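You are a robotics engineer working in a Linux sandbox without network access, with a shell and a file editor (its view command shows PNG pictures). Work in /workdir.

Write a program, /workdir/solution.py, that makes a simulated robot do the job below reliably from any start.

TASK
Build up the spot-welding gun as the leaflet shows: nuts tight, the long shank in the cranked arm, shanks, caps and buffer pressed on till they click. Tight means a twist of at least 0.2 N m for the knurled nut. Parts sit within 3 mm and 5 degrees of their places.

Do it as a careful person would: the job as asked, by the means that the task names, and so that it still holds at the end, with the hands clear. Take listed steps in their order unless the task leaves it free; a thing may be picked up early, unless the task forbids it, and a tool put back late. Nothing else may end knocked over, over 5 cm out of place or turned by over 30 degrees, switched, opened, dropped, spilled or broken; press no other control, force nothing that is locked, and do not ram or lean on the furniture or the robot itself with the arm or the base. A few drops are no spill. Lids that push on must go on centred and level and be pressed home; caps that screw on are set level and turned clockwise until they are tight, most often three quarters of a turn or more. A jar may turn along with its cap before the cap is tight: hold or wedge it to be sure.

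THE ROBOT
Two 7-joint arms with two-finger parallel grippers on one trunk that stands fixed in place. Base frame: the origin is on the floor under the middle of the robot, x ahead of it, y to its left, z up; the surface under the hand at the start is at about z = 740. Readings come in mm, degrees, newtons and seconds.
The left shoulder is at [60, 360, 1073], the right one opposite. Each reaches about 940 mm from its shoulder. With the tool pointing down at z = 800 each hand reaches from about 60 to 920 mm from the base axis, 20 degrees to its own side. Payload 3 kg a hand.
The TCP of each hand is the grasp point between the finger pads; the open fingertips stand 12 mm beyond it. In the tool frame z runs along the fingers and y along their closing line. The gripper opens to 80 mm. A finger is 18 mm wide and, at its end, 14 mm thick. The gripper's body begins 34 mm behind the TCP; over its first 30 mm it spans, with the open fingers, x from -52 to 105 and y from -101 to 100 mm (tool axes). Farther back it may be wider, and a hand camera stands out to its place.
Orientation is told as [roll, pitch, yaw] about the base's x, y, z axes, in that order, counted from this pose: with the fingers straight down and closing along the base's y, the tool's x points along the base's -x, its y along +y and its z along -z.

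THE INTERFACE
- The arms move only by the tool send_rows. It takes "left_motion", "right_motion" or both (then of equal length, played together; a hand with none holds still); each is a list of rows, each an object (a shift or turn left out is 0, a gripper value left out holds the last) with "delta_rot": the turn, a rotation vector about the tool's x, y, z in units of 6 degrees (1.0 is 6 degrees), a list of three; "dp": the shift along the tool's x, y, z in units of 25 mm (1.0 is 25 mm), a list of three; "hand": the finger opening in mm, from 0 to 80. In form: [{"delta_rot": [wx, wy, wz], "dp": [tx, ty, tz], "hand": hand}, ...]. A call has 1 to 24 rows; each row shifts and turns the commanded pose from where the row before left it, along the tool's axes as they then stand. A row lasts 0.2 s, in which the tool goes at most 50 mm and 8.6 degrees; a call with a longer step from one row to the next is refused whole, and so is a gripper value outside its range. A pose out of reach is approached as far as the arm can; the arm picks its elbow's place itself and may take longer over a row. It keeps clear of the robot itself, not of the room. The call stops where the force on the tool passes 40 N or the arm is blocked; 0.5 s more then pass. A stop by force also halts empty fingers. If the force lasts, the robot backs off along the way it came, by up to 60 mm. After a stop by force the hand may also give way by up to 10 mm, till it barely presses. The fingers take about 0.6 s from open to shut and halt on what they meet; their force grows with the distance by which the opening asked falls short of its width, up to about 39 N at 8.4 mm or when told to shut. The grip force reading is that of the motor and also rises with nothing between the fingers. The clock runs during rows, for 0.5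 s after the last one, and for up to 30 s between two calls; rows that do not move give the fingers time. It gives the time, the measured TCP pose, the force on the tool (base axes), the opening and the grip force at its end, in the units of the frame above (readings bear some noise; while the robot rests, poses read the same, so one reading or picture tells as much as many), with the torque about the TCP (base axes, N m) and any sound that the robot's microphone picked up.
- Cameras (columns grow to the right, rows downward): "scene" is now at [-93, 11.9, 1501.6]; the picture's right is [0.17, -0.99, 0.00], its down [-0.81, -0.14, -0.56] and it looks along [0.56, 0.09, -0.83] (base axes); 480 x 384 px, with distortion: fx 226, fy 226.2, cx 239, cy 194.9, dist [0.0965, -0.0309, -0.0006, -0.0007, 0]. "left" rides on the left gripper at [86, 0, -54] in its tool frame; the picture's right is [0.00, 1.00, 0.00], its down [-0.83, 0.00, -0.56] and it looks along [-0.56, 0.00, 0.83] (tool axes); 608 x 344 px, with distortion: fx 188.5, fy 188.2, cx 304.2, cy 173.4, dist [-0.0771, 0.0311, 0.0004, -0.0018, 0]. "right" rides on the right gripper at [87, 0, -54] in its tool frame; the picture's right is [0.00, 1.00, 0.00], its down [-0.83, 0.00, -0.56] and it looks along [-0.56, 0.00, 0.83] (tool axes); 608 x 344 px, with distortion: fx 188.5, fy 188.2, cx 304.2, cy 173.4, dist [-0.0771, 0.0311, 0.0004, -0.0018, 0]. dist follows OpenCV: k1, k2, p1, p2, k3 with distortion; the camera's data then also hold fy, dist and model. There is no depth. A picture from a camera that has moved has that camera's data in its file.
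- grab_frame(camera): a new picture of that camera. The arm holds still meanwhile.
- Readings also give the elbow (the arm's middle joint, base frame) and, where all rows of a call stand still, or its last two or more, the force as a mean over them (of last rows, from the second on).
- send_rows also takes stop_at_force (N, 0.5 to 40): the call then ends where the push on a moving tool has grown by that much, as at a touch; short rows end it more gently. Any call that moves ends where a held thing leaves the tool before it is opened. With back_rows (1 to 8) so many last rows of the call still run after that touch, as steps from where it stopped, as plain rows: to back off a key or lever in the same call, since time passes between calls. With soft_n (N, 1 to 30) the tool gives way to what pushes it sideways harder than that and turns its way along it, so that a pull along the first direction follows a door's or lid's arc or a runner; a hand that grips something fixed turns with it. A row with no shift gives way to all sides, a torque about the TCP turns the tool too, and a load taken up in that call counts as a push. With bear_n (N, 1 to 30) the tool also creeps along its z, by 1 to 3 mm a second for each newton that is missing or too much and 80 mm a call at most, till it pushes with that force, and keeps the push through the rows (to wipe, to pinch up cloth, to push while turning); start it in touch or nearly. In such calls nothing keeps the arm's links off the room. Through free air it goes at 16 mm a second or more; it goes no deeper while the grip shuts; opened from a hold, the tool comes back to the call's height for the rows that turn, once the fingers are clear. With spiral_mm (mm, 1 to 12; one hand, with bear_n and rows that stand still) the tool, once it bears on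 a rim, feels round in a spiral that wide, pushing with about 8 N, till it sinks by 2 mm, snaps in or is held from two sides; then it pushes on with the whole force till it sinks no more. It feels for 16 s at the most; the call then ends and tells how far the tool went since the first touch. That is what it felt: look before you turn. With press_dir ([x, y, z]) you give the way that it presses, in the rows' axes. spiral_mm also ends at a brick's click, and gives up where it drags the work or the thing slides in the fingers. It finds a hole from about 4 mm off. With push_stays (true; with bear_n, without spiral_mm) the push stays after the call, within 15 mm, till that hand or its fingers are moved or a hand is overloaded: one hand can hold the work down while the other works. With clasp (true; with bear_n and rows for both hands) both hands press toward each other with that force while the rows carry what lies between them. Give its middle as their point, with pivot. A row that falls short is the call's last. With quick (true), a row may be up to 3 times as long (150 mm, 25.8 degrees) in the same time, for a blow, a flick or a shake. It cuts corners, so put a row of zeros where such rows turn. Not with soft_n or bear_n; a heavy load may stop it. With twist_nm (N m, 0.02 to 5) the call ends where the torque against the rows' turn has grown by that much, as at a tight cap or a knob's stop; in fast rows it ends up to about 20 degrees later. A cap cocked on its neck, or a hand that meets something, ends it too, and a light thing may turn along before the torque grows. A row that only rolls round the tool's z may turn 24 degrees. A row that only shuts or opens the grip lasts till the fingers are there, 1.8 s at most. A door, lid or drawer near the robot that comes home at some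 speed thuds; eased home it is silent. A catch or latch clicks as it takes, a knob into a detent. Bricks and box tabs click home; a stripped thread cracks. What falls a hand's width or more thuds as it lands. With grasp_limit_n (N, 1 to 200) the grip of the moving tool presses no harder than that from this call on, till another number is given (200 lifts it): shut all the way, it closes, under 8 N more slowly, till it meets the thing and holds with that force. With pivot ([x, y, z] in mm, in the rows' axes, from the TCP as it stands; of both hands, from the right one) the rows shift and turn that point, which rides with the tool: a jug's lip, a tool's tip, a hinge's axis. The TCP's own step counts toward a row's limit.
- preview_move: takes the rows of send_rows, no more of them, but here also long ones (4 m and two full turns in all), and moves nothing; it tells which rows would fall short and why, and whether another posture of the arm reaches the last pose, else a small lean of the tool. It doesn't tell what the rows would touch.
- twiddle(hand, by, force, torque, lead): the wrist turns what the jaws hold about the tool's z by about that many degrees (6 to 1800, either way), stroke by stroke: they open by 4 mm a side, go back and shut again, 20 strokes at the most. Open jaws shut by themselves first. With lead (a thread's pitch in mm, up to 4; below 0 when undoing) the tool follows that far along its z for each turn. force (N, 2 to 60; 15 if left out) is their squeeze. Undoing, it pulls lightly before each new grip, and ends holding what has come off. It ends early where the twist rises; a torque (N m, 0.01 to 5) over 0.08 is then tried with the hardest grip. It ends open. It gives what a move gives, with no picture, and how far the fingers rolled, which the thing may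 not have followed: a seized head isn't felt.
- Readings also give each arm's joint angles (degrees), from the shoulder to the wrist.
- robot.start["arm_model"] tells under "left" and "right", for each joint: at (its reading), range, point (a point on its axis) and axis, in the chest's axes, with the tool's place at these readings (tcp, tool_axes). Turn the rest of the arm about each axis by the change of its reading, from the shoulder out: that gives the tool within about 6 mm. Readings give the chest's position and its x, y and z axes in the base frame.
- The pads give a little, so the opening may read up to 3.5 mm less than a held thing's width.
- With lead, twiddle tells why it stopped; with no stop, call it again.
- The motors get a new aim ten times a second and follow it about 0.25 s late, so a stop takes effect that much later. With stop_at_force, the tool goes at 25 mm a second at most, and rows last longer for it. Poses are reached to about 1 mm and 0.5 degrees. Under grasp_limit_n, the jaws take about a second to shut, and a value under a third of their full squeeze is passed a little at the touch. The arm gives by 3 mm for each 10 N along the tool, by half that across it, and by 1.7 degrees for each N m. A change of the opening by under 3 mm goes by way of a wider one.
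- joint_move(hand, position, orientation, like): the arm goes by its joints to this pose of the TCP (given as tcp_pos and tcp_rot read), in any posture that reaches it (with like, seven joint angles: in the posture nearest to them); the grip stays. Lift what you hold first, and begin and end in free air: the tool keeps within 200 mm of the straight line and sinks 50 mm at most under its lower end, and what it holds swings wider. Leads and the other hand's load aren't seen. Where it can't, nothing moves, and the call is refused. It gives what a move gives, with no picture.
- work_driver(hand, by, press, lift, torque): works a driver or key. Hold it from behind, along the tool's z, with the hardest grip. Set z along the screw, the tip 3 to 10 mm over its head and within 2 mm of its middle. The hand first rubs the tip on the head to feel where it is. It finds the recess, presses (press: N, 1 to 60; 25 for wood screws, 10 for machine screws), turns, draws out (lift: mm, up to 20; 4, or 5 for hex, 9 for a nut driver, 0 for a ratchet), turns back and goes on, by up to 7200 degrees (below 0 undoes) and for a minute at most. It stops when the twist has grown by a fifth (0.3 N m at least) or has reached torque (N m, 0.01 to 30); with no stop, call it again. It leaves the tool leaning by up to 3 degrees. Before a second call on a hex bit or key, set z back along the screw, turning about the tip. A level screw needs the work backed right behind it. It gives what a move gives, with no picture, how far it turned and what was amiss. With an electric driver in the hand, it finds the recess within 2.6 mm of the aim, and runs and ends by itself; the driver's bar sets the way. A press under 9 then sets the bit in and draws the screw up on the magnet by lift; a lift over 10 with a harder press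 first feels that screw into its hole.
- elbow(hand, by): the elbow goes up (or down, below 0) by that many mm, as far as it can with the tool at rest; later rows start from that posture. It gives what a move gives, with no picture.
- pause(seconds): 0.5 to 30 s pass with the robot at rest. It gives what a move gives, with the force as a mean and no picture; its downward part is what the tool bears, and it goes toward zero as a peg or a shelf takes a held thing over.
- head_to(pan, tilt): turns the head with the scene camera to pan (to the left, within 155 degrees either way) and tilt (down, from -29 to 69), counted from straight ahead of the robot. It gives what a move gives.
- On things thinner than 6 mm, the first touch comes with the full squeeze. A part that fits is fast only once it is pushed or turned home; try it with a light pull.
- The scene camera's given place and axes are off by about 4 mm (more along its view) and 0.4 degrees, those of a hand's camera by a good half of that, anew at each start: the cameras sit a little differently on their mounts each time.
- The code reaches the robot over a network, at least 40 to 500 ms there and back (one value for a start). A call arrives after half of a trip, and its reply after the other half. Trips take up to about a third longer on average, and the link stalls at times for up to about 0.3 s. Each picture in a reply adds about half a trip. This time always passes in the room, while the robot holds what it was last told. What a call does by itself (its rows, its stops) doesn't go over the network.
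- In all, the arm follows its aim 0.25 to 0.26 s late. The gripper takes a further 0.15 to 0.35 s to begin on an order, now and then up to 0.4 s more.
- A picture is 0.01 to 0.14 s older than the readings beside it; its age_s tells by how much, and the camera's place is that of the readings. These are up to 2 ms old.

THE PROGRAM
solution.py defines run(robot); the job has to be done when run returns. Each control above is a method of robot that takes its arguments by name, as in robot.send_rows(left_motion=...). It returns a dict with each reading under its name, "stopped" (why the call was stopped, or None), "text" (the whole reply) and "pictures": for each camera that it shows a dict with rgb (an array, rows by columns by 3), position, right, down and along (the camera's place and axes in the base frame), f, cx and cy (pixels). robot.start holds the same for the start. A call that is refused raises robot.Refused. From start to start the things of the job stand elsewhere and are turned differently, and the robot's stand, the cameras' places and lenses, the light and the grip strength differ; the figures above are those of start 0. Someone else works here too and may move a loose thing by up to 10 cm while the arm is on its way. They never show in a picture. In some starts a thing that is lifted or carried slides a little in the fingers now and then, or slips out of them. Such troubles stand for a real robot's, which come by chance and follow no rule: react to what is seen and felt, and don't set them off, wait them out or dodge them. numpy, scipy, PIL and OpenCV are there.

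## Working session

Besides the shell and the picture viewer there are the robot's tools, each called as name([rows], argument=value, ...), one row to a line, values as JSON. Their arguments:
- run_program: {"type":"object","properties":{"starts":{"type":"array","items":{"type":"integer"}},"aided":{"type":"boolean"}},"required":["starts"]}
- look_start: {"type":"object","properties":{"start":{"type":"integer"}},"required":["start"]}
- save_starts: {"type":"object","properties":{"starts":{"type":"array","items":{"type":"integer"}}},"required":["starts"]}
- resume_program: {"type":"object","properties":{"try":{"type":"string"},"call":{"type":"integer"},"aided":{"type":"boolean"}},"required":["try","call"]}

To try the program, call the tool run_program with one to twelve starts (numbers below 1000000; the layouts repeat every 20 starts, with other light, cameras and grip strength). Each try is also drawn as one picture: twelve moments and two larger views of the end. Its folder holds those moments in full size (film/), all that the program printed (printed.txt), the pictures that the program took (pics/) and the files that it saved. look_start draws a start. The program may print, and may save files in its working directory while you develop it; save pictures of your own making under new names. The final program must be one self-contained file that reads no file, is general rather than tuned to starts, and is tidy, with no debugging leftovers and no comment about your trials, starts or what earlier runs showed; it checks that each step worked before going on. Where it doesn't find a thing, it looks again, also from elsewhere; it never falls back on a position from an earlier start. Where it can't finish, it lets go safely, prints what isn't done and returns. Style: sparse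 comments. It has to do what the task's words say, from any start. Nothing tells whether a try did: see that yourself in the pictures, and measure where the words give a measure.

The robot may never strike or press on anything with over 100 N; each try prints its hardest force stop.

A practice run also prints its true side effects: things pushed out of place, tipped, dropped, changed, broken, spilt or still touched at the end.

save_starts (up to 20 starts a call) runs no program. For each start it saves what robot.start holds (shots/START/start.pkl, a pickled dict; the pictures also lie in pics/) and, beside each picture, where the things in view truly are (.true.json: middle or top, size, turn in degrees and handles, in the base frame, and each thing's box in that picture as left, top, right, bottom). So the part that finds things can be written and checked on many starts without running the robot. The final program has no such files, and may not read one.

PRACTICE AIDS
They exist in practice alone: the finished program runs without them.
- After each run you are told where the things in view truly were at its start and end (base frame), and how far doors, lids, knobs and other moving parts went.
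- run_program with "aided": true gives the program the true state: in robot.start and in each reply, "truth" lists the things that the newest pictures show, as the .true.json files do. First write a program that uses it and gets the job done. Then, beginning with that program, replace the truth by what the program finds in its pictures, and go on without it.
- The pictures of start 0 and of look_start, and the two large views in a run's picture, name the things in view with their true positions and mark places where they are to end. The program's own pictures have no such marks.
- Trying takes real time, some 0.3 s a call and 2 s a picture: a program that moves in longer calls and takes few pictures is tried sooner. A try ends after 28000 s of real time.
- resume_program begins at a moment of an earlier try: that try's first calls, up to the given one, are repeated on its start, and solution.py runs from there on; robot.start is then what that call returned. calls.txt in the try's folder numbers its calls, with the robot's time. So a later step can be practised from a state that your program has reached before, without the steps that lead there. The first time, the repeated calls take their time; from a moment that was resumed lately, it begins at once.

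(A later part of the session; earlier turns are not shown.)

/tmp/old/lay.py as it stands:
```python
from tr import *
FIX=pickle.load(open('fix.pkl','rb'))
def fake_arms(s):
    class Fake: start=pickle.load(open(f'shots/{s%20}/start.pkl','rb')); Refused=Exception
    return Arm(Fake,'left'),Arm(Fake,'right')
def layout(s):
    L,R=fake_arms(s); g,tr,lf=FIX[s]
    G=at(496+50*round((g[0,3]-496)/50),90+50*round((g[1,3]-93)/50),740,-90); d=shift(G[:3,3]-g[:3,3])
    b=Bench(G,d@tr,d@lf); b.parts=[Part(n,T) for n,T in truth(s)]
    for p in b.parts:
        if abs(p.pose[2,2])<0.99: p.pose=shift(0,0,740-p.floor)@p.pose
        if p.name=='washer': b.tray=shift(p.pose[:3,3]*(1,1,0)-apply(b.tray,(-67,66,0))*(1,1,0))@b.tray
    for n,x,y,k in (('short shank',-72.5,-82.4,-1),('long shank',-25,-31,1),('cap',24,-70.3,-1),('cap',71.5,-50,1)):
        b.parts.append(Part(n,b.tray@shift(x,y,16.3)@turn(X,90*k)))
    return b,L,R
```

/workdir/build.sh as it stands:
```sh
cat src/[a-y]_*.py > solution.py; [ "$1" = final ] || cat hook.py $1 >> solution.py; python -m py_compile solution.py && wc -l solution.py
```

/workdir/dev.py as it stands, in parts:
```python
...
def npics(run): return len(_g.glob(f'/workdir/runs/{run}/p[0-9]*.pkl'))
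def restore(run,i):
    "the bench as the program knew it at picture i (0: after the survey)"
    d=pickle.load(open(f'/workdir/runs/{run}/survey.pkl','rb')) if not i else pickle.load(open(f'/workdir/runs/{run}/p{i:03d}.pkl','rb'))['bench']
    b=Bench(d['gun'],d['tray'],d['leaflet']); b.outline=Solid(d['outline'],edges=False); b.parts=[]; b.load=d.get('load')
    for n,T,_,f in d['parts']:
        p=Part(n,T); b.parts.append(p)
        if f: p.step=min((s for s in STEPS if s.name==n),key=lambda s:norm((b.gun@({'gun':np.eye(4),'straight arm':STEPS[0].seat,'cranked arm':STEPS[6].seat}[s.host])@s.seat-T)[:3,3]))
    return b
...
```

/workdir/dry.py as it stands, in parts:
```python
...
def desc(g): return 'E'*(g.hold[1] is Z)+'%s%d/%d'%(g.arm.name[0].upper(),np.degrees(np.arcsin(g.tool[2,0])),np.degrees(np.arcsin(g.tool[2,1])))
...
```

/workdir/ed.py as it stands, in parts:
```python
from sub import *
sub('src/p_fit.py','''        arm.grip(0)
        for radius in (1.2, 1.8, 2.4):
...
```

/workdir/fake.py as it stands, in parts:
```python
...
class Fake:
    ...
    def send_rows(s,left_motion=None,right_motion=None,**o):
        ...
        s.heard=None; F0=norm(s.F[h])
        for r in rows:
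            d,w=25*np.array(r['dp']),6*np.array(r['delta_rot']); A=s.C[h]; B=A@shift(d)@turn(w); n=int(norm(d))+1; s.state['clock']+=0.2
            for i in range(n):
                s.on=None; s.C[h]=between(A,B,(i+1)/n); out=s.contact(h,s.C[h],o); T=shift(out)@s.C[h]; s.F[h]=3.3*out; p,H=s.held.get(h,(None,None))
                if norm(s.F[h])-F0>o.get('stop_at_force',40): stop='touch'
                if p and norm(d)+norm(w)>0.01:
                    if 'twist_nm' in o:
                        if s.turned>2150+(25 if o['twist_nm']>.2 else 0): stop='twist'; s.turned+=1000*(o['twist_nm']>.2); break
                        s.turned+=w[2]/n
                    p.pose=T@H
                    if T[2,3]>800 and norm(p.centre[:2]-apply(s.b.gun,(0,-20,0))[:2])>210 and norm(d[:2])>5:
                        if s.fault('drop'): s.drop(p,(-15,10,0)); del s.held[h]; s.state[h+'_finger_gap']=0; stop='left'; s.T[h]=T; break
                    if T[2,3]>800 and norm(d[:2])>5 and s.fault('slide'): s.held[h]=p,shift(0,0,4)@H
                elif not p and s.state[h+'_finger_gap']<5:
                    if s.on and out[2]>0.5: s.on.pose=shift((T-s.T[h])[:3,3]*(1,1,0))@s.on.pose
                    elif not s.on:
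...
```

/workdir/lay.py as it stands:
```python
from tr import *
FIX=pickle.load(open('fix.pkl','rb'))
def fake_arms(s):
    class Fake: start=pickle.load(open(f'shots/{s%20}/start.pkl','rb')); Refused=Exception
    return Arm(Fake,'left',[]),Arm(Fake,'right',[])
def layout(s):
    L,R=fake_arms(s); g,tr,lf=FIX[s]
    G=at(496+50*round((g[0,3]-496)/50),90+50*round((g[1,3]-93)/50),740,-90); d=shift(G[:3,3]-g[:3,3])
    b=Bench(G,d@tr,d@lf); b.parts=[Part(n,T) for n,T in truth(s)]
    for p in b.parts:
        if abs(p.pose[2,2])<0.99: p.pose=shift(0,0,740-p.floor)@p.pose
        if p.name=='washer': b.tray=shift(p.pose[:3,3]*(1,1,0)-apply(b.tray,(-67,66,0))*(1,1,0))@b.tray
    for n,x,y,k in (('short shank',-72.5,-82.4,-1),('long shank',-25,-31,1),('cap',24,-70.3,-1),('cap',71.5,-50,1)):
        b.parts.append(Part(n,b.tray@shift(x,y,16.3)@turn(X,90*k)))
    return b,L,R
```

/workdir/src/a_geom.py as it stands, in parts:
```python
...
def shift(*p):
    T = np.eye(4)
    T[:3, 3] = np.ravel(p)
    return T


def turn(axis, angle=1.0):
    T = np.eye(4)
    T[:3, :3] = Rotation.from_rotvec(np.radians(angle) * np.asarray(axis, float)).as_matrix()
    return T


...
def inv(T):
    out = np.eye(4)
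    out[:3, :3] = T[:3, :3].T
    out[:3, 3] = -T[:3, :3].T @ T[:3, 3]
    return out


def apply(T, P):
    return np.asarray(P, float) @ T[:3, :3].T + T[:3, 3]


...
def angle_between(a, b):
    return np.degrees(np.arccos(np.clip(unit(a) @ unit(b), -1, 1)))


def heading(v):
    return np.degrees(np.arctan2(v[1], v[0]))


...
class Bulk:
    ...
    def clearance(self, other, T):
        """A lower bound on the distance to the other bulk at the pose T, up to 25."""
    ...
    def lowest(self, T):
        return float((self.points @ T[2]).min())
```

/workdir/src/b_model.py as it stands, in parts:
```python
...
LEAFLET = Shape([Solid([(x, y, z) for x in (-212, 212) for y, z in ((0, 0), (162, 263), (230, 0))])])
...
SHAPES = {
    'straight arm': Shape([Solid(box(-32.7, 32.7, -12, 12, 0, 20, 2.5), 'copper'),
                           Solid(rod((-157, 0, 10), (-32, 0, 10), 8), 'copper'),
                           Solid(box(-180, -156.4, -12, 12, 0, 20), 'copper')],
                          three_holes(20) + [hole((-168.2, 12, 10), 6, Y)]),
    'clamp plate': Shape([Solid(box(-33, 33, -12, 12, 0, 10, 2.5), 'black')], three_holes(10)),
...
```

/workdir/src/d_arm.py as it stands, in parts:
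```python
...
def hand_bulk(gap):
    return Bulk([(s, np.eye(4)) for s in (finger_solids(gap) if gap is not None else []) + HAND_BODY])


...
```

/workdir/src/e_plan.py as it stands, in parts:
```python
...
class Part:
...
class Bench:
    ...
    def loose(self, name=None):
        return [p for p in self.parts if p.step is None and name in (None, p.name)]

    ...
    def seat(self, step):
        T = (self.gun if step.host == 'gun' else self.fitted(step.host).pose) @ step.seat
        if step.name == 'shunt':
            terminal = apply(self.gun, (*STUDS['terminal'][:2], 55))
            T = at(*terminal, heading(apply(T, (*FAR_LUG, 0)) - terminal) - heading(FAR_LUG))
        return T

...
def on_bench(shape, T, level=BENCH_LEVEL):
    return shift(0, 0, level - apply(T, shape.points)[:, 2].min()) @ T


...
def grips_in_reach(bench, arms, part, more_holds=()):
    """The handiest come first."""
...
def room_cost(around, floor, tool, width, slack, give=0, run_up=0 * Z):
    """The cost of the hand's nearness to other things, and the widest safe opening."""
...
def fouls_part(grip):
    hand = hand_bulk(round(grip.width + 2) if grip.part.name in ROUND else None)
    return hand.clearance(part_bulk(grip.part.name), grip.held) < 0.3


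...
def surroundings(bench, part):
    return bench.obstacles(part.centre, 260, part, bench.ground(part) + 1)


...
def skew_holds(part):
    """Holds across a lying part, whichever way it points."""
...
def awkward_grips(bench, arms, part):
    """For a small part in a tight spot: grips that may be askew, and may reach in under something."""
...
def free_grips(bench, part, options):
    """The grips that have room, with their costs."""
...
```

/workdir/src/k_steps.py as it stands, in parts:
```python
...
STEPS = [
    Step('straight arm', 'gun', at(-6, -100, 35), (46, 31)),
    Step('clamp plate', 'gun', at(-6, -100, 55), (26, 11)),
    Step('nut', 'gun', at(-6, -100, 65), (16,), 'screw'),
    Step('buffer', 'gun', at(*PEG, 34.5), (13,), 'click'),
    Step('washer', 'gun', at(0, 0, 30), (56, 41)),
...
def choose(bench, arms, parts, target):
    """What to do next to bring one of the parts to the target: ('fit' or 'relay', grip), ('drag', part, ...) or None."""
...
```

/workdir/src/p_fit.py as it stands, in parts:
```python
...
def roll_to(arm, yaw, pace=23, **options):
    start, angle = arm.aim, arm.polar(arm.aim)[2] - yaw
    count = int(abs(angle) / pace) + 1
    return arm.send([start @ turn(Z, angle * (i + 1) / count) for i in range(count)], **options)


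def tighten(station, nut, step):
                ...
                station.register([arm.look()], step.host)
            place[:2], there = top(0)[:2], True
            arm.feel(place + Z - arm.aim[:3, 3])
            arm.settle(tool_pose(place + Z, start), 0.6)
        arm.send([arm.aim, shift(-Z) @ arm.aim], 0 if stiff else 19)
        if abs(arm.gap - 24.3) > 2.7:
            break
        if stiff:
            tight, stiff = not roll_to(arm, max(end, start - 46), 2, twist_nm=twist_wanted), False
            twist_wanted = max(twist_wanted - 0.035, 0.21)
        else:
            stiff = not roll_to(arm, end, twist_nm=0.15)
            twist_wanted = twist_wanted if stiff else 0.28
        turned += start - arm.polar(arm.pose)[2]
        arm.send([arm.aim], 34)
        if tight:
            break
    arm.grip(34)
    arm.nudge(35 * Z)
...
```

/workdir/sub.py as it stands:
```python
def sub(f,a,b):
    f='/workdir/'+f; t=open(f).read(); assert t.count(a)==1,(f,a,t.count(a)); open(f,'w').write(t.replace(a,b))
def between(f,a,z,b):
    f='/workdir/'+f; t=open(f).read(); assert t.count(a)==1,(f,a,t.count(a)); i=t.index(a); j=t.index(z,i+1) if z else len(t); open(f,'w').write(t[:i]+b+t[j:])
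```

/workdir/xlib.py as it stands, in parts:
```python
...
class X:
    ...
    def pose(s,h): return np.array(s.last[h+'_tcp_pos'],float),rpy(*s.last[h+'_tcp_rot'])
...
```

```bash
cd /workdir; grep -h -E "FAIL|LOOP" mc0b.txt mc1b.txt; echo; diff <(cat mc0.txt mc1.txt | sed 's/ [0-9]*s$//') <(cat mc0b.txt mc1b.txt| sed 's/ [0-9]*s$//')
```

```text
1000 10 side plate g[10, -65, 50] t37 **FAIL** 1s
1001 12 nut g[48, -21, 33] t90 **FAIL** 1s
1019 4 washer g[50, -24, 28] t17 **FAIL** 3s
1020 11 nut g[9, -58, 28] t0 **FAIL** 5s
1029 16 short shank g[-72, -76, 17] t89 **FAIL** 1s
1033 16 short shank g[-42, -69, 28] t90 **FAIL** 1s
1034 19 cap g[-158, 10, 8] t90 **FAIL** 2s
1041 18 cap g[-102, -66, 17] t90 drag 29.8 32 False | **FAIL** 3s
1045 16 short shank g[-146, -69, 17] t89 **FAIL** 1s
1047 11 nut g[70, -27, 28] t0 **FAIL** 5s
1048 14 nut g[43, -29, 28] t0 **FAIL** 4s
1055 15 nut g[-84, 15, 16] t179 drag 34.7 18 False | **FAIL** 5s
1056 18 cap g[-139, -81, 17] t90 **FAIL** 1s
1057 7 large bush g[62, -80, 45] t153 **FAIL** 2s
1059 9 pin g[41, 28, 28] t79 **FAIL** 1s
1068 16 short shank g[-57, -74, 28] t89 drag 40.1 18 False | **FAIL** 3s
1069 19 cap g[-42, -21, 28] t89 **FAIL** 1s
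1074 19 cap g[-105, 8, 17] t90 **FAIL** 1s
1076 7 large bush g[46, -26, 32] t72 **FAIL** 2s
1080 18 cap g[-73, -81, 17] t99 **FAIL** 2s
1082 13 shunt g[-62, -22, 23] t5 **FAIL** 1s
1088 11 nut g[24, -24, 33] t89 **FAIL** 2s
1093 14 nut g[27, 27, 28] t0 **FAIL** 5s
1096 19 cap g[-45, -10, 28] t90 **FAIL** 2s
1097 9 pin g[28, 0, 28] t79 **FAIL** 2s
1102 10 side plate g[6, -36, 49] t32 drag 22.6 15 True | **FAIL** 2s
1103 4 washer g[116, -13, 23] t0 **FAIL** 1s
1113 19 cap g[-159, -7, 8] t90 **FAIL** 2s
1116 18 cap g[-76, -66, 17] t90 **FAIL** 2s
1119 14 nut g[40, 37, 28] t0 **FAIL** 5s
1127 16 short shank g[-99, -78, 17] t89 drag 38.1 18 False | **FAIL** 3s
1135 14 nut g[32, 32, 28] t0 **FAIL** 5s
1152 4 washer g[22, -24, 23] t0 **FAIL** 1s
1154 9 pin g[-20, 51, 28] t79 **FAIL** 0s
1166 18 cap g[-80, -77, 17] t90 **FAIL** 2s
1170 3 buffer g[48, 46, 30] t0 **FAIL** 4s
1172 17 long shank g[-105, 7, 17] t89 drag 30.4 18 False | **FAIL** 2s
1187 16 short shank g[-121, -71, 17] t89 drag 26.8 32 False | **FAIL** 3s
1188 3 buffer g[47, 75, 42] t36 **FAIL** 3s
1192 17 long shank g[-32, -23, 28] t89 **FAIL** 0s

44c44
< 1043 3 buffer g[-2, 99, 9] t89 drag 32.0 120 True | relay 23.6 L9/11
---
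> 1043 3 buffer g[-2, 99, 9] t89 relay 30.1 L9/0
51c51
< 1050 9 pin g[47, 108, 8] t79 drag 32.3 180 True | fit 10.6 L33/9
---
> 1050 9 pin g[47, 108, 8] t79 relay 29.9 L17/0
111,112c111,112
< 1110 9 pin g[69, 25, 28] t79 **FAIL**
< 1111 17 long shank g[-98, -37, 17] t89 drag 27.7 30 True | fit 4.9 L-2/0
---
> 1110 9 pin g[69, 25, 28] t79 relay 29.4 L9/0
> 1111 17 long shank g[-98, -37, 17] t89 relay 16.9 L-10/0
115c115
< 1114 3 buffer g[70, 110, 9] t179 drag 20.9 120 True | relay 41.3 R-12/0
---
> 1114 3 buffer g[70, 110, 9] t179 drag 20.9 120 True | relay 37.9 L-9/0
191c191
< 1190 9 pin g[97, 25, 28] t79 drag 41.4 30 True | drag 35.6 18 False | **FAIL**
---
> 1190 9 pin g[97, 25, 28] t79 relay 29.9 L9/0
```

```bash
cd /workdir; export OMP_NUM_THREADS=1 PYTHONPATH=.:$PYTHONPATH; cat > t94.py <<'E'
from dry import *
for run,i,name,s in (('021_start94',123,'cap',14),('021_start95',127,'nut',15)):
    b=restore(run,i); arms=fake_arms(s)
    k=sum(p.step is not None for p in b.parts); st=STEPS[k]; b.step=st
    for p in b.loose(name):
        t=time.time(); c,a=choose(b,arms,[p],b.seat(st))
        print(run,k,st.name,apply(inv(b.gun),p.centre),angle_between(p.pose[:3,2],Z),c,a and a[0],a and a[0]!='drag' and (desc(a[1]),a[1].run_up),time.time()-t)
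E
timeout 300 python t94.py
```

```text
(no output)
```

```bash
cd /workdir; export OMP_NUM_THREADS=1 PYTHONPATH=.:$PYTHONPATH; cat > t94.py <<'E'
from dry import *
for run,name,s in (('021_start94','cap',14),('021_start95','nut',15)):
  n=npics(run); last=None
  for i in range(n-25,n+1):
    b=restore(run,i); arms=fake_arms(s)
    k=sum(p.step is not None for p in b.parts); st=STEPS[k]; b.step=st
    print(run,i,k,[(p.name,apply(inv(b.gun),p.centre).round().tolist()) for p in b.loose() if p.name==name])
E
timeout 300 python t94.py; tail -30 runs/021_start94/printed.txt; tail -25 runs/021_start95/printed.txt
```

```text
021_start94 98 16 [('cap', [388.0, -96.0, 16.0]), ('cap', [341.0, -94.0, 16.0])]
021_start94 99 16 [('cap', [388.0, -96.0, 16.0]), ('cap', [341.0, -94.0, 16.0])]
021_start94 100 16 [('cap', [388.0, -96.0, 16.0]), ('cap', [341.0, -94.0, 16.0])]
021_start94 101 16 [('cap', [388.0, -96.0, 16.0]), ('cap', [341.0, -94.0, 16.0])]
021_start94 102 17 [('cap', [388.0, -96.0, 16.0]), ('cap', [341.0, -94.0, 16.0])]
021_start94 103 17 [('cap', [388.0, -96.0, 16.0]), ('cap', [341.0, -94.0, 16.0])]
021_start94 104 17 [('cap', [388.0, -96.0, 16.0]), ('cap', [341.0, -94.0, 16.0])]
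021_start94 105 17 [('cap', [388.0, -96.0, 16.0]), ('cap', [341.0, -94.0, 16.0])]
021_start94 106 17 [('cap', [388.0, -96.0, 16.0]), ('cap', [341.0, -94.0, 16.0])]
021_start94 107 18 [('cap', [388.0, -96.0, 16.0]), ('cap', [341.0, -94.0, 16.0])]
021_start94 108 18 [('cap', [388.0, -96.0, 16.0]), ('cap', [341.0, -93.0, 16.0])]
021_start94 109 18 [('cap', [388.0, -96.0, 16.0]), ('cap', [341.0, -92.0, 16.0])]
021_start94 110 18 [('cap', [388.0, -96.0, 16.0]), ('cap', [-175.0, -62.0, 45.0])]
021_start94 111 18 [('cap', [388.0, -96.0, 16.0])]
021_start94 112 18 [('cap', [388.0, -96.0, 16.0])]
021_start94 113 18 [('cap', [388.0, -96.0, 16.0])]
021_start94 114 18 [('cap', [388.0, -96.0, 16.0]), ('cap', [-173.0, -69.0, 8.0])]
021_start94 115 18 [('cap', [388.0, -96.0, 16.0]), ('cap', [-173.0, -69.0, 8.0])]
021_start94 116 18 [('cap', [387.0, -97.0, 16.0]), ('cap', [-173.0, -69.0, 8.0])]
021_start94 117 18 [('cap', [-174.0, -61.0, 45.0]), ('cap', [-173.0, -69.0, 8.0])]
021_start94 118 19 []
021_start94 119 19 []
021_start94 120 19 []
021_start94 121 19 []
021_start94 122 19 []
021_start94 123 19 []
021_start95 102 15 [('nut', [158.0, -272.0, 10.0])]
021_start95 103 15 [('nut', [158.0, -272.0, 10.0])]
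021_start95 104 15 [('nut', [159.0, -272.0, 10.0])]
021_start95 105 15 [('nut', [-53.0, 21.0, 108.0])]
021_start95 106 15 [('nut', [-54.0, 21.0, 107.0])]
021_start95 107 15 [('nut', [-47.0, 37.0, 103.0])]
021_start95 108 15 [('nut', [-47.0, 38.0, 107.0])]
021_start95 109 15 []
021_start95 110 15 []
021_start95 111 15 []
021_start95 112 15 [('nut', [-60.0, -198.0, 7.0])]
021_start95 113 15 [('nut', [-59.0, -195.0, 7.0])]
021_start95 114 15 [('nut', [-59.0, -195.0, 7.0])]
021_start95 115 15 []
021_start95 116 15 []
021_start95 117 15 []
021_start95 118 15 [('nut', [-18.0, 73.0, 31.0])]
021_start95 119 15 []
021_start95 120 15 []
021_start95 121 15 []
021_start95 122 15 []
021_start95 123 15 []
021_start95 124 15 []
021_start95 125 15 []
021_start95 126 15 []
021_start95 127 15 []
Stopped: the hands cannot get at the cap. Not fitted: cap.
Stopped: the hands cannot get at the nut. Not fitted: nut, short shank, long shank, cap, cap.
```

```bash
cd /workdir; export OMP_NUM_THREADS=1 PYTHONPATH=.:$PYTHONPATH; cat > t94.py <<'E'
from dry import *
for run,i,j,name,s in (('021_start94',123,115,'cap',14),('021_start95',114,114,'nut',15),('021_start95',118,118,'nut',15)):
    b=restore(run,i); arms=fake_arms(s)
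    if i!=j: b.parts.append(restore(run,j).loose(name)[-1])
    k=sum(p.step is not None for p in b.parts); st=STEPS[k]; b.step=st
    for p in b.loose(name):
        t=time.time(); c,a=choose(b,arms,[p],b.seat(st))
        print(run,k,st.name,apply(inv(b.gun),p.centre),angle_between(p.pose[:3,2],Z),c,a and a[0],a and a[0]!='drag' and (desc(a[1]),a[1].run_up,a[1].width,a[1].opening),time.time()-t)
        g=awkward_grips(b,arms,p); print('  awkward',len(g),len(list(free_grips(b,p,g))), 'axis',p.pose[:3,2]@b.gun[:3,:3])
E
timeout 300 python t94.py; python lg.py 021_start95 15 | tail -30
```

```text
021_start94 19 cap [-173.14  -69.41    7.98] 89.99999999999999 inf None None 1.2086520195007324
  awkward 2 0 axis [0.25 0.97 0.  ]
021_start95 15 nut [ -58.51 -195.49    7.3 ] 0.02428212966992643 0.33367547275863674 fit ('L0/0', array([0., 0., 0.]), 25.2, 39.2) 0.19139862060546875
  awkward 2048 1929 axis [ 0. -0.  1.]
021_start95 15 nut [-18.18  72.6   31.4 ] 49.0 36.44961356832612 drag False 4.103641033172607
  awkward 0 0 axis [-0.16 -0.74  0.66]
  approach p112 q0.56 off [2.4 -0.8 0.0] 0.0  <T[0.9 2.4 2.7] t49>
  take gap 23.1/25.2 q0.50  <T[1.1 1.7 2.5] t47>
  register p114 host [-0.9 0.4 35.0] -1.5  <T[0.1 0.3 -0.2] t0 y1>
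  hold p114 0.75/0.50 [0.0 0.0 0.0] [0.0 0.0 0.0]  <T[0.1 2.1 2.1] t47>
 !push failed calls 7 at [-0.4 -0.0 11.9] drop 0 misses  [] pitch 0
 !search nut [579.6 99.4 775.0]
  register p117 host [-1.3 0.5 35.0] -1.3  <T[0.4 -0.2 -0.2] t0 y0>
 !review 3 last p117 forgot [] found ['nut [617.9 57.9 771.6] t49 <T[1.1 0.1 -1.6] t49>'] missing []
 choose 36.4 drag right [29.5 5.5] True nut [617.9 57.9 771.6] t49 <T[1.1 0.1 -1.6] t49> 3s
  elbow sag 77
  elbow sag 158
  approach p118 q0.73 off [-0.2 -0.2 0.0] -4.1  <T[1.2 0.3 -1.6] t49>
  slid [28.7 5.9 -0.0] of [29.5 5.5 0.0]
 !search nut [646.6 63.7 771.6]
  register p121 host [-1.7 -0.1 35.0] -1.5  <T[0.7 -0.4 -0.2] t0 y1>
 !review 3 last p121 forgot [] found ['nut [658.7 58.4 747.3] t180 <T[0.3 0.6 -0.3] t180>'] missing []
 choose inf None None 2s
 !search nut [658.7 58.4 747.3]
  elbow sag 92
  register p124 host [-1.5 -0.0 35.0] -1.5  <T[0.6 -0.3 -0.2] t0 y1>
 !review 3 last p124 forgot [] found ['nut [658.7 58.6 747.5] t180 <T[0.3 0.4 -0.5] t180>'] missing []
 choose inf None None 2s
 !search nut [658.7 58.6 747.5]
  elbow sag 78
  register p127 host [-1.5 -0.1 35.0] -1.4  <T[0.8 -0.4 -0.2] t0 y0>
 !review 3 last p127 forgot [] found ['nut [658.5 58.7 747.5] t180 <T[0.5 0.3 -0.5] t180>'] missing []
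 choose inf None None 2s
  elbow sag 66
END calls 1157 pics 127 sim 1733.1 real 2373 cpu 53 MB 272
```

```bash
cd /workdir; export OMP_NUM_THREADS=1 PYTHONPATH=.:$PYTHONPATH; cat > t94.py <<'E'
from dry import *
for run,i,j,name,s in (('021_start94',123,115,'cap',14),('021_start95',127,0,'nut',15)):
    b=restore(run,i); arms=fake_arms(s)
    if j: b.parts.append(restore(run,j).loose(name)[-1])
    else: b.parts.append(Part('nut',on_bench(SHAPES['nut'],shift(658.5,58.7,750)@turn(X,180))))
    k=sum(p.step is not None for p in b.parts); st=STEPS[k]; b.step=st
    for p in b.loose(name):
        t=time.time(); c,a=choose(b,arms,[p],b.seat(st))
        print(run,k,st.name,apply(inv(b.gun),p.centre),angle_between(p.pose[:3,2],Z),c,a and a[0],a and a[0]!='drag' and (desc(a[1]),a[1].run_up,a[1].width,a[1].opening),time.time()-t)
        g=awkward_grips(b,arms,p); print('  awkward',len(g),len(list(free_grips(b,p,g))), 'axis',p.pose[:3,2]@b.gun[:3,:3])
        ar=surroundings(b,p)
        for x in g[:10]: print('   ',desc(x),x.width,x.run_up,fouls_part(x),room_cost(ar,x.ground,x.tool,x.width,(14,9,5),run_up=x.run_up),hand_bulk(None).lowest(x.tool),ar.clearance(hand_bulk(round(x.width)),x.tool))
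        G=grips_in_reach(b,arms,p,list(skew_holds(p)))
        R=sorted([(ar.clearance(hand_bulk(round(x.width+5)),x.tool),desc(x),round(heading(x.tool[:3,1])),x.width,fouls_part(x),hand_bulk(None).lowest(x.tool)) for x in G],reverse=True)
        for r in R[:12]: print('     ',r)
        print('   leaflet',apply(inv(b.gun)@b.leaflet,LEAFLET.points).round().tolist())
E
timeout 300 python t94.py
```

```text
021_start94 19 cap [-173.14  -69.41    7.98] 89.99999999999999 inf None None 1.1272144317626953
  awkward 2 0 axis [0.25 0.97 0.  ]
    L52/0 24.321531012174116 [ 0. 35.  0.] False (inf, np.float64(29.321531012174116)) 738.4108255479753 3.078630383735856
    L52/0 24.321531012174116 [ 0. 55.  0.] False (inf, np.float64(29.321531012174116)) 738.4108255479753 3.078630383735856
      (np.float64(3.078630383735856), 'L52/0', -180, np.float64(24.321531012174116), np.False_, 738.4108255479753)
      (np.float64(-0.5041728019779157), 'L45/0', -180, np.float64(24.321531012174116), np.False_, 746.6853042530191)
      (np.float64(-1.444698129147696), 'L31/0', 120, np.float64(23.567656533505602), np.False_, 761.7219096189232)
      (np.float64(-1.7201859564145252), 'L-31/0', -60, np.float64(23.567656533505602), np.False_, 744.7251202357791)
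      (np.float64(-2.8553015006772284), 'L24/0', 135, np.float64(24.749960655577706), np.False_, 769.4190071531189)
      (np.float64(-2.8553015006772284), 'L-25/0', -45, np.float64(24.749960655577706), np.False_, 755.5666517025816)
      (np.float64(-3.002595768483161), 'L0/0', 90, np.float64(18.91617458559881), np.False_, 789.9064555039239)
      (np.float64(-3.0025957684832747), 'L0/0', -90, np.float64(18.91617458559881), np.False_, 789.9064555039239)
      (np.float64(-3.21990872579579), 'L9/-5', 75, 16, np.False_, 777.3110979785553)
      (np.float64(-3.409447552454594), 'L24/0', 120, np.float64(23.567656533505602), np.False_, 769.4190071531189)
      (np.float64(-3.409447552454594), 'L-25/0', -60, np.float64(23.567656533505602), np.False_, 755.5666517025816)
      (np.float64(-3.663846739966459), 'L38/0', -180, np.float64(24.321531012174116), np.False_, 753.711049598028)
   leaflet [[-122.0, 152.0, 0.0], [-134.0, 313.0, 263.0], [-139.0, 381.0, 0.0], [301.0, 184.0, 0.0], [288.0, 345.0, 263.0], [283.0, 413.0, 0.0]]
021_start95 15 nut [-19.04 113.16   7.1 ] 180.0 inf None None 2.310157060623169
  awkward 0 0 axis [ 0.  0. -1.]
      (np.float64(-4.621578930472872), 'R24/0', -105, 25.2, np.False_, 769.8216228234091)
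      (np.float64(-4.621578930472872), 'L24/0', -105, 25.2, np.False_, 769.8216228234091)
      (np.float64(-5.081454128618702), 'R0/0', 105, 25.2, np.False_, 786.7)
      (np.float64(-5.081454128618702), 'R0/0', 105, 25.2, np.False_, 786.7)
      (np.float64(-5.081454128618702), 'L0/0', 105, 25.2, np.False_, 786.7)
      (np.float64(-5.081454128618702), 'L0/0', 105, 25.2, np.False_, 786.7)
      (np.float64(-5.450894903689999), 'R-10/0', 60, 25.2, np.False_, 784.109393606634)
      (np.float64(-5.450894903689999), 'L-10/0', 60, 25.2, np.False_, 784.109393606634)
      (np.float64(-5.450894903690077), 'R9/0', -120, 25.2, np.False_, 786.6474180038533)
      (np.float64(-5.450894903690077), 'L9/0', -120, 25.2, np.False_, 786.6474180038533)
      (np.float64(-5.502567919791321), 'R9/0', 75, 25.2, np.False_, 786.6474180038533)
      (np.float64(-5.502567919791321), 'L9/0', 75, 25.2, np.False_, 786.6474180038533)
   leaflet [[-308.0, 122.0, -0.0], [-312.0, 284.0, 263.0], [-314.0, 352.0, -0.0], [116.0, 135.0, -0.0], [111.0, 297.0, 263.0], [109.0, 365.0, -0.0]]
```

```bash
cd /workdir; mkdir -p bak/srcB; cp src/* bak/srcB/ 2>/dev/null; cp bak/src022/* src/; ls runs/022_start111 | grep -v "^p[0-9]"; cat runs/02[012]_start*/calls.txt | grep -o -i "stopped.*" | sed 's/[-0-9.]\+/N/g' | sort | uniq -c | sort -rn | head; head -3 runs/022_start111/calls.txt; cat hook.py | head -60
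```

```text
calls.txt
film
film.png
items.pkl
log.txt
pics
printed.txt
scene3.pkl
solution.py
survey.pkl
1 3.1 s send_rows
2 6.5 s send_rows
3 6.5 s grab_frame

import pickle,time,traceback,sys
np.set_printoptions(precision=1,suppress=True,linewidth=170)
LOG=open('log.txt','w'); T0=time.time(); SP=[None]; ITEMS={}; QUIET=[0]
def log(*a): print(*a,file=LOG,flush=True)
def r1(v): return str(np.round(np.asarray(v,float),1).tolist()).replace(', ',' ')
class Spy:
    def __init__(s,r): s.r=r; s.start=r.start; s.Refused=r.Refused; s.n=0; s.pics=0; s.clock=0; SP[0]=s
    def __getattr__(s,name):
        def f(**k):
            if s.clock>LIMIT[0]: raise TooLong()
            o=getattr(s.r,name)(**k); s.n+=1
            if name!='grab_frame':
                h=k.get('hand') or ('left' if 'left_motion' in k else 'right'); s.clock=o['clock']
                extra={a:str(b)[:200] for a,b in o.items() if not a.startswith(('left','right','chest','head','text','pictures','clock','stops so','truth','stopped in','arm_model')) and b}
                extra.update({a:str(b)[:200] for a,b in o.items() if a.startswith(('the left','the right')) and b})
                log(f"    [{s.n}] {h[0]} {name if name!='send_rows' else len(k[h+'_motion'])} {({a:b for a,b in k.items() if 'motion' not in a and a not in('hand','press_dir')}) or ''} t{o['clock']} {o[h+'_tcp_pos']} r{o[h+'_tcp_rot']} F{o[h+'_force']} M{o[h+'_moment']} gap {o[h+'_finger_gap']} gf {o[h+'_gripper_force']} q{[round(q) for q in o[h+'_joint angles']]} {extra or ''}".replace(', ',' '))
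            else: s.last=o['pictures'][k['camera']]; s.truth=o.get('truth') or []; s.truth=s.truth.get('things',[]) if isinstance(s.truth,dict) else s.truth
            if name=='grab_frame' and k['camera']=='scene': pickle.dump(s.last,open(f'scene{s.n}.pkl','wb'))
            return o
        return f
_look=Arm.look
def look(self):
    v=_look(self); r=self.robot; r.pics+=1; v.number=r.pics; log(f'    [{r.n}] pic {r.pics} {self.name}')
    pic=dict(r.last); pic['rgb']=cv2.imencode('.jpg',np.asarray(pic['rgb'],np.uint8),[1,97,cv2.IMWRITE_JPEG_SAMPLING_FACTOR,cv2.IMWRITE_JPEG_SAMPLING_FACTOR_444])[1]
    b=ST[0].bench
    pickle.dump(dict(truth=r.truth,pic=pic,arm=self.name,tool=v.tool,gap=self.gap,mount=self.mount,bias=self.bias.copy(),balance=self.balance,bench=state(ST[0]) if b.outline else None),open(f'p{r.pics:03d}.pkl','wb'))
    return v
Arm.look=look
ST=[None]
def state(st): return dict(gun=st.bench.gun,tray=st.bench.tray,leaflet=st.bench.leaflet,outline=st.bench.outline.points,parts=[(p.name,p.pose,0,p.step is not None) for p in st.bench.parts],arms={a.name:(a.mount,a.bias,a.balance) for a in st.arms},load={a.name:(a.load.part.name,a.load.held) for a in st.arms if a.load})
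def wrap_(owner,name,before=None,after=None,quiet=False):
    f=getattr(owner,name) if owner else globals()[name]
    def g(*a,**k):
        c=before(*a,**k) if before else None
        QUIET[0]+=quiet
        try: o=f(*a,**k)
        finally: QUIET[0]-=quiet
        if after: after(o,c,*a,**k)
        return o
    if owner: setattr(owner,name,g)
    else: globals()[name]=g
def desc(g): return '%s%d/%d y%d'%(g.arm.name[0].upper(),np.degrees(np.arcsin(g.tool[2,0])),np.degrees(np.arcsin(g.tool[2,1])),heading(g.tool[:3,1])-90)
def tru(name,T):
    c=apply(T,SHAPES[name].centre); w=name.split()
    ts=[t for t in getattr(SP[0],'truth',[]) if 'centre' in t and all(x in t['name'].split() for x in w)]
    if not ts: return ''
    t=min(ts,key=lambda t:norm(t['centre']-c)); return ' <T%s t%d%s>'%(r1(t['centre']-c),t.get('tilt',0),'' if name in ROUND else ' y%.0f'%wrap(t['yaw']-heading(T[:3,0]),180))
def pd(p): return '%s %s t%d'%(p.name,r1(p.centre),angle_between(p.pose[:3,2],Z))+tru(p.name,p.pose)
def keep(views,name,T):
    for v in views: ITEMS.setdefault(v.number,[]).append((name,T,v.T))
    pickle.dump(ITEMS,open('items.pkl','wb'))
def _sv(o,c,st): pickle.dump(state(st),open('survey.pkl','wb')); log('SURVEY gun',r1(st.bench.gun[:3,3]),'missing',st.missing(),'cpu',round(time.process_time()))
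wrap_(Station,'survey',lambda st:ST.__setitem__(0,st),_sv,True)
wrap_(None,'build',lambda st,s:log(f'STEP {[x is s for x in STEPS].index(True)} {s.name} t{SP[0].clock} pic{SP[0].pics}'))
wrap_(None,'choose',lambda *a:time.process_time(),lambda o,c,*a:a[2] and log(' choose %.1f'%o[0],o[1] and o[1][0],o[1] and (desc(o[1][1])+' '+pd(o[1][1].part) if o[1][0]!='drag' else '%s %s %s '%(o[1][2].name,r1(o[1][4][:2]),o[1][5])+pd(o[1][1])),'%.0fs'%(time.process_time()-c)))
def _rf(o,c,views,name,T,doubt):
    if not QUIET[0]: keep(views,name,o[0]); log('  %s p%d q%.2f off'%(sys._getframe(2).f_code.co_name,views[0].number,o[1]),r1(apply(o[0],SHAPES[name].centre)-apply(T,SHAPES[name].centre)),'%.1f'%rotvec(o[0]@inv(T))[2],tru(name,o[0]))
wrap_(None,'refined',None,_rf)
wrap_(None,'rival',None,lambda o,c,vs,p:o[1]>0.02 and log(' !rival',pd(p),len(vs),'gain %.2f t%d'%(o[1],angle_between(o[0][:3,2],Z))),True)
```

```bash
cd /workdir; cat runs/02[012]_start*/log.txt | grep twist_nm | grep -o "'stopped': .*" | sed 's/[-0-9.]\+/N/g' | cut -c1-260| sort | uniq -c | sort -rn | head; grep -h -B2 -A3 "passed its limit" runs/022_start*/log.txt | cut -c1-330
```

```text
    234 'stopped': 'stopped in row N (left hand): the torque grew by the amount asked; the commanded pose is now the measured one'}
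    118 'stopped': 'stopped in row N (right hand): the torque grew by the amount asked; the commanded pose is now the measured one'}
      2 'stopped': 'stopped in row N (left hand): the force on the tool passed its limit at N N (the readings are from after the stop); the commanded pose is now the measured one'}
    [984] l 1  t1583.4 [444.4 51.6 822.4] r[-0.2 0.1 55.8] F[-0.4 -0.4 -1.3] M[0.02 0.01 0.06] gap 34.3 gf 0.1 q[40 18 -1 139 1 23 94] 
    [985] l 2  t1585.0 [442.1 52.3 822.1] r[0.3 0.0 55.9] F[-8.5 5.5 5.4] M[0.03 0.03 0.02] gap 24.8 gf 22.2 q[40 18 -1 139 1 24 94] 
    [986] l 13 {'twist_nm': 0.15} t1586.2 [442.7 52.5 822.5] r[0.2 -0.1 30.9] F[-1.5 -0.8 0.4] M[0.02 -0.04 -0.01] gap 24.1 gf 20.9 q[36 18 3 139 -3 24 72] {'stopped': 'stopped in row 3 (left hand): the force on the tool passed its limit at 40 N (the readings are from after the stop); the commanded pose is now the measured one'}
    [987] l 1  t1587.5 [442.7 52.5 822.5] r[0.1 -0.2 30.9] F[-0.5 -1.1 -0.4] M[-0.01 0.0 0.02] gap 34.1 gf 0.0 q[36 18 3 139 -3 24 72] 
    [988] l 2  t1588.6 [442.7 52.6 822.4] r[0.1 -0.1 56.1] F[0.3 1.6 -0.5] M[0.0 -0.01 -0.03] gap 34.1 gf 0.1 q[40 18 -1 139 1 24 94] 
    [989] l 1  t1589.5 [442.9 51.5 822.2] r[0.2 -0.1 55.8] F[-0.2 -0.9 -0.1] M[-0.01 -0.03 0.01] gap 34.1 gf 0.1 q[40 18 -1 139 1 24 94] 
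--
    [930] l 13 {'twist_nm': 0.15} t1543.2 [578.5 250.6 822.3] r[-0.1 -0.1 162.8] F[-3.2 -1.6 1.0] M[0.01 0.05 0.0] gap 24.1 gf 35.6 q[-55 52 66 126 -66 52 -143] 
    [931] l 1  t1544.8 [579.5 250.7 822.4] r[-0.1 -0.1 162.9] F[0.2 0.2 -0.8] M[0.0 -0.03 -0.02] gap 33.9 gf 0.0 q[-55 52 66 126 -66 52 -143] 
    [932] l 13  t1546.9 [579.1 250.5 822.2] r[-0.2 0.0 -73.1] F[-0.5 0.2 0.7] M[0.02 0.01 0.01] gap 33.9 gf 0.1 q[-43 38 53 127 -50 39 -28] {'stopped': 'stopped in row 8 (left hand): the force on the tool passed its limit at 40 N (the readings are from after the stop); the commanded pose is now the measured one'}
    [933] l 3  t1548.2 [579.5 251.6 875.0] r[-0.1 0.0 -73.3] F[0.7 0.8 -0.5] M[-0.01 0.01 0.0] gap 33.9 gf 0.1 q[-50 32 61 129 -42 43 -33] 
  elbow sag 142
    [934] l elbow {'by': 200} t1550.1 [579.6 251.4 874.9] r[-0.2 -0.1 -73.3] F[0.2 -0.4 0.2] M[-0.02 -0.01 -0.01] gap 33.9 gf 0.0 q[-7 16 18 131 -9 34 -56] 
--
    [806] l 2  t1181.2 [442.5 103.1 822.5] r[0.0 0.1 60.7] F[3.0 -2.3 1.6] M[-0.01 -0.01 -0.01] gap 24.2 gf 26.2 q[36 14 -2 145 1 21 94] 
    [807] l 13 {'twist_nm': 0.15} t1184.5 [440.7 101.7 822.2] r[-0.3 0.0 -161.1] F[0.7 2.1 1.4] M[-0.01 -0.05 0.02] gap 24.2 gf 26.3 q[-7 19 36 143 -28 24 -107] {'stopped': 'stopped in row 12 (left hand): the torque grew by the amount asked; the commanded pose is now the measured one'}
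    [808] l 1  t1185.5 [440.6 101.7 822.2] r[-0.3 -0.1 -161.1] F[0.2 0.1 -0.2] M[0.02 -0.01 -0.04] gap 34.3 gf 0.0 q[-7 19 36 143 -28 24 -107] {'stopped': 'stopped in row 1 (left hand): the force on the tool passed its limit at 40 N (the readings are from after the stop); the commanded pose is now the measured one'}
    [809] l 10  t1188.1 [441.1 101.9 821.2] r[0.5 -0.1 61.5] F[-0.1 0.1 -1.5] M[-0.01 -0.01 -0.07] gap 36.3 gf 0.1 q[36 15 -2 144 1 22 95] 
    [810] l 1  t1188.9 [440.9 102.6 825.1] r[-0.1 -0.1 60.7] F[-0.6 0.9 -0.5] M[0.03 0.0 -0.03] gap 36.3 gf 0.1 q[36 14 -2 145 1 21 94] 
    [811] l 2  t1190.2 [442.0 102.2 825.8] r[-0.2 -0.2 60.8] F[1.2 1.6 2.9] M[0.04 -0.07 -0.04] gap 24.2 gf 44.1 q[36 14 -2 145 1 21 94] 
--
    [919] l 13 {'twist_nm': 0.15} t1368.5 [528.5 200.3 822.4] r[0.0 -0.3 155.8] F[-3.8 -1.6 1.8] M[0.0 -0.04 -0.02] gap 25.2 gf 35.0 q[-39 32 53 134 -48 35 -152] 
    [920] l 1  t1370.0 [528.4 200.3 822.4] r[0.0 -0.2 155.6] F[0.9 0.1 -0.7] M[0.0 0.0 0.01] gap 33.7 gf 0.1 q[-39 32 53 134 -49 35 -152] 
    [921] l 13  t1371.9 [530.0 202.9 822.4] r[-0.4 0.0 -99.0] F[0.3 0.5 0.8] M[-0.02 0.02 -0.03] gap 33.7 gf 0.0 q[-20 23 35 136 -29 28 -60] {'stopped': 'stopped in row 7 (left hand): the force on the tool passed its limit at 40 N (the readings are from after the stop); the commanded pose is now the measured one'}
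    [922] l 3  t1373.1 [528.7 203.5 874.4] r[-0.4 0.0 -99.1] F[0.7 -0.2 -0.9] M[-0.01 0.04 0.02] gap 33.7 gf 0.1 q[-26 15 43 138 -18 33 -68] 
    [923] l 24  t1378.4 [529.8 198.1 867.2] r[-0.1 0.0 76.0] F[0.4 -0.4 0.7] M[0.03 0.0 -0.01] gap 33.7 gf 0.1 q[2 12 16 138 -7 30 100] 
    [924] l 2  t1379.4 [529.6 199.0 845.3] r[-0.1 -0.1 75.9] F[0.2 -1.6 0.5] M[0.04 -0.02 -0.01] gap 33.7 gf 0.1 q[0 16 17 138 -10 27 102] 
```

```bash
cd /workdir; export OMP_NUM_THREADS=1 PYTHONPATH=.:$PYTHONPATH; cat > e1.py <<'E'
from sub import sub
sub('src/p_fit.py','''            tight, stiff = not roll_to(arm, max(end, start - 46), 2, twist_nm=twist_wanted), False
''','''            roll_to(arm, max(end, start - 46), 2, twist_nm=twist_wanted)
            tight, stiff = 'torque' in str(arm.reply['stopped']), False
''')
sub('fake.py',"stop='twist'","stop='torque'")
E
python e1.py; (timeout 300 python fake.py 3 > f3.txt 2>&1 &); timeout 300 python fake.py 8 drop=11 | tail -3; sleep 3; tail -3 f3.txt; sh build.sh final; mkdir -p bak/src023; cp src/*.py bak/src023/; grep -n -i -E "open\(|pickle|truth|trial|start [0-9]|debug|print" solution.py; python -m pyflakes solution.py 2>&1 | head
```

```text
FAULT drop
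fitted 20
fitted 20
2671 solution.py
2666:        print(f'Stopped: {trouble}. Not fitted: {", ".join(step.name for step in to_do) or "nothing"}.')
python3.13: No module named pyflakes
```

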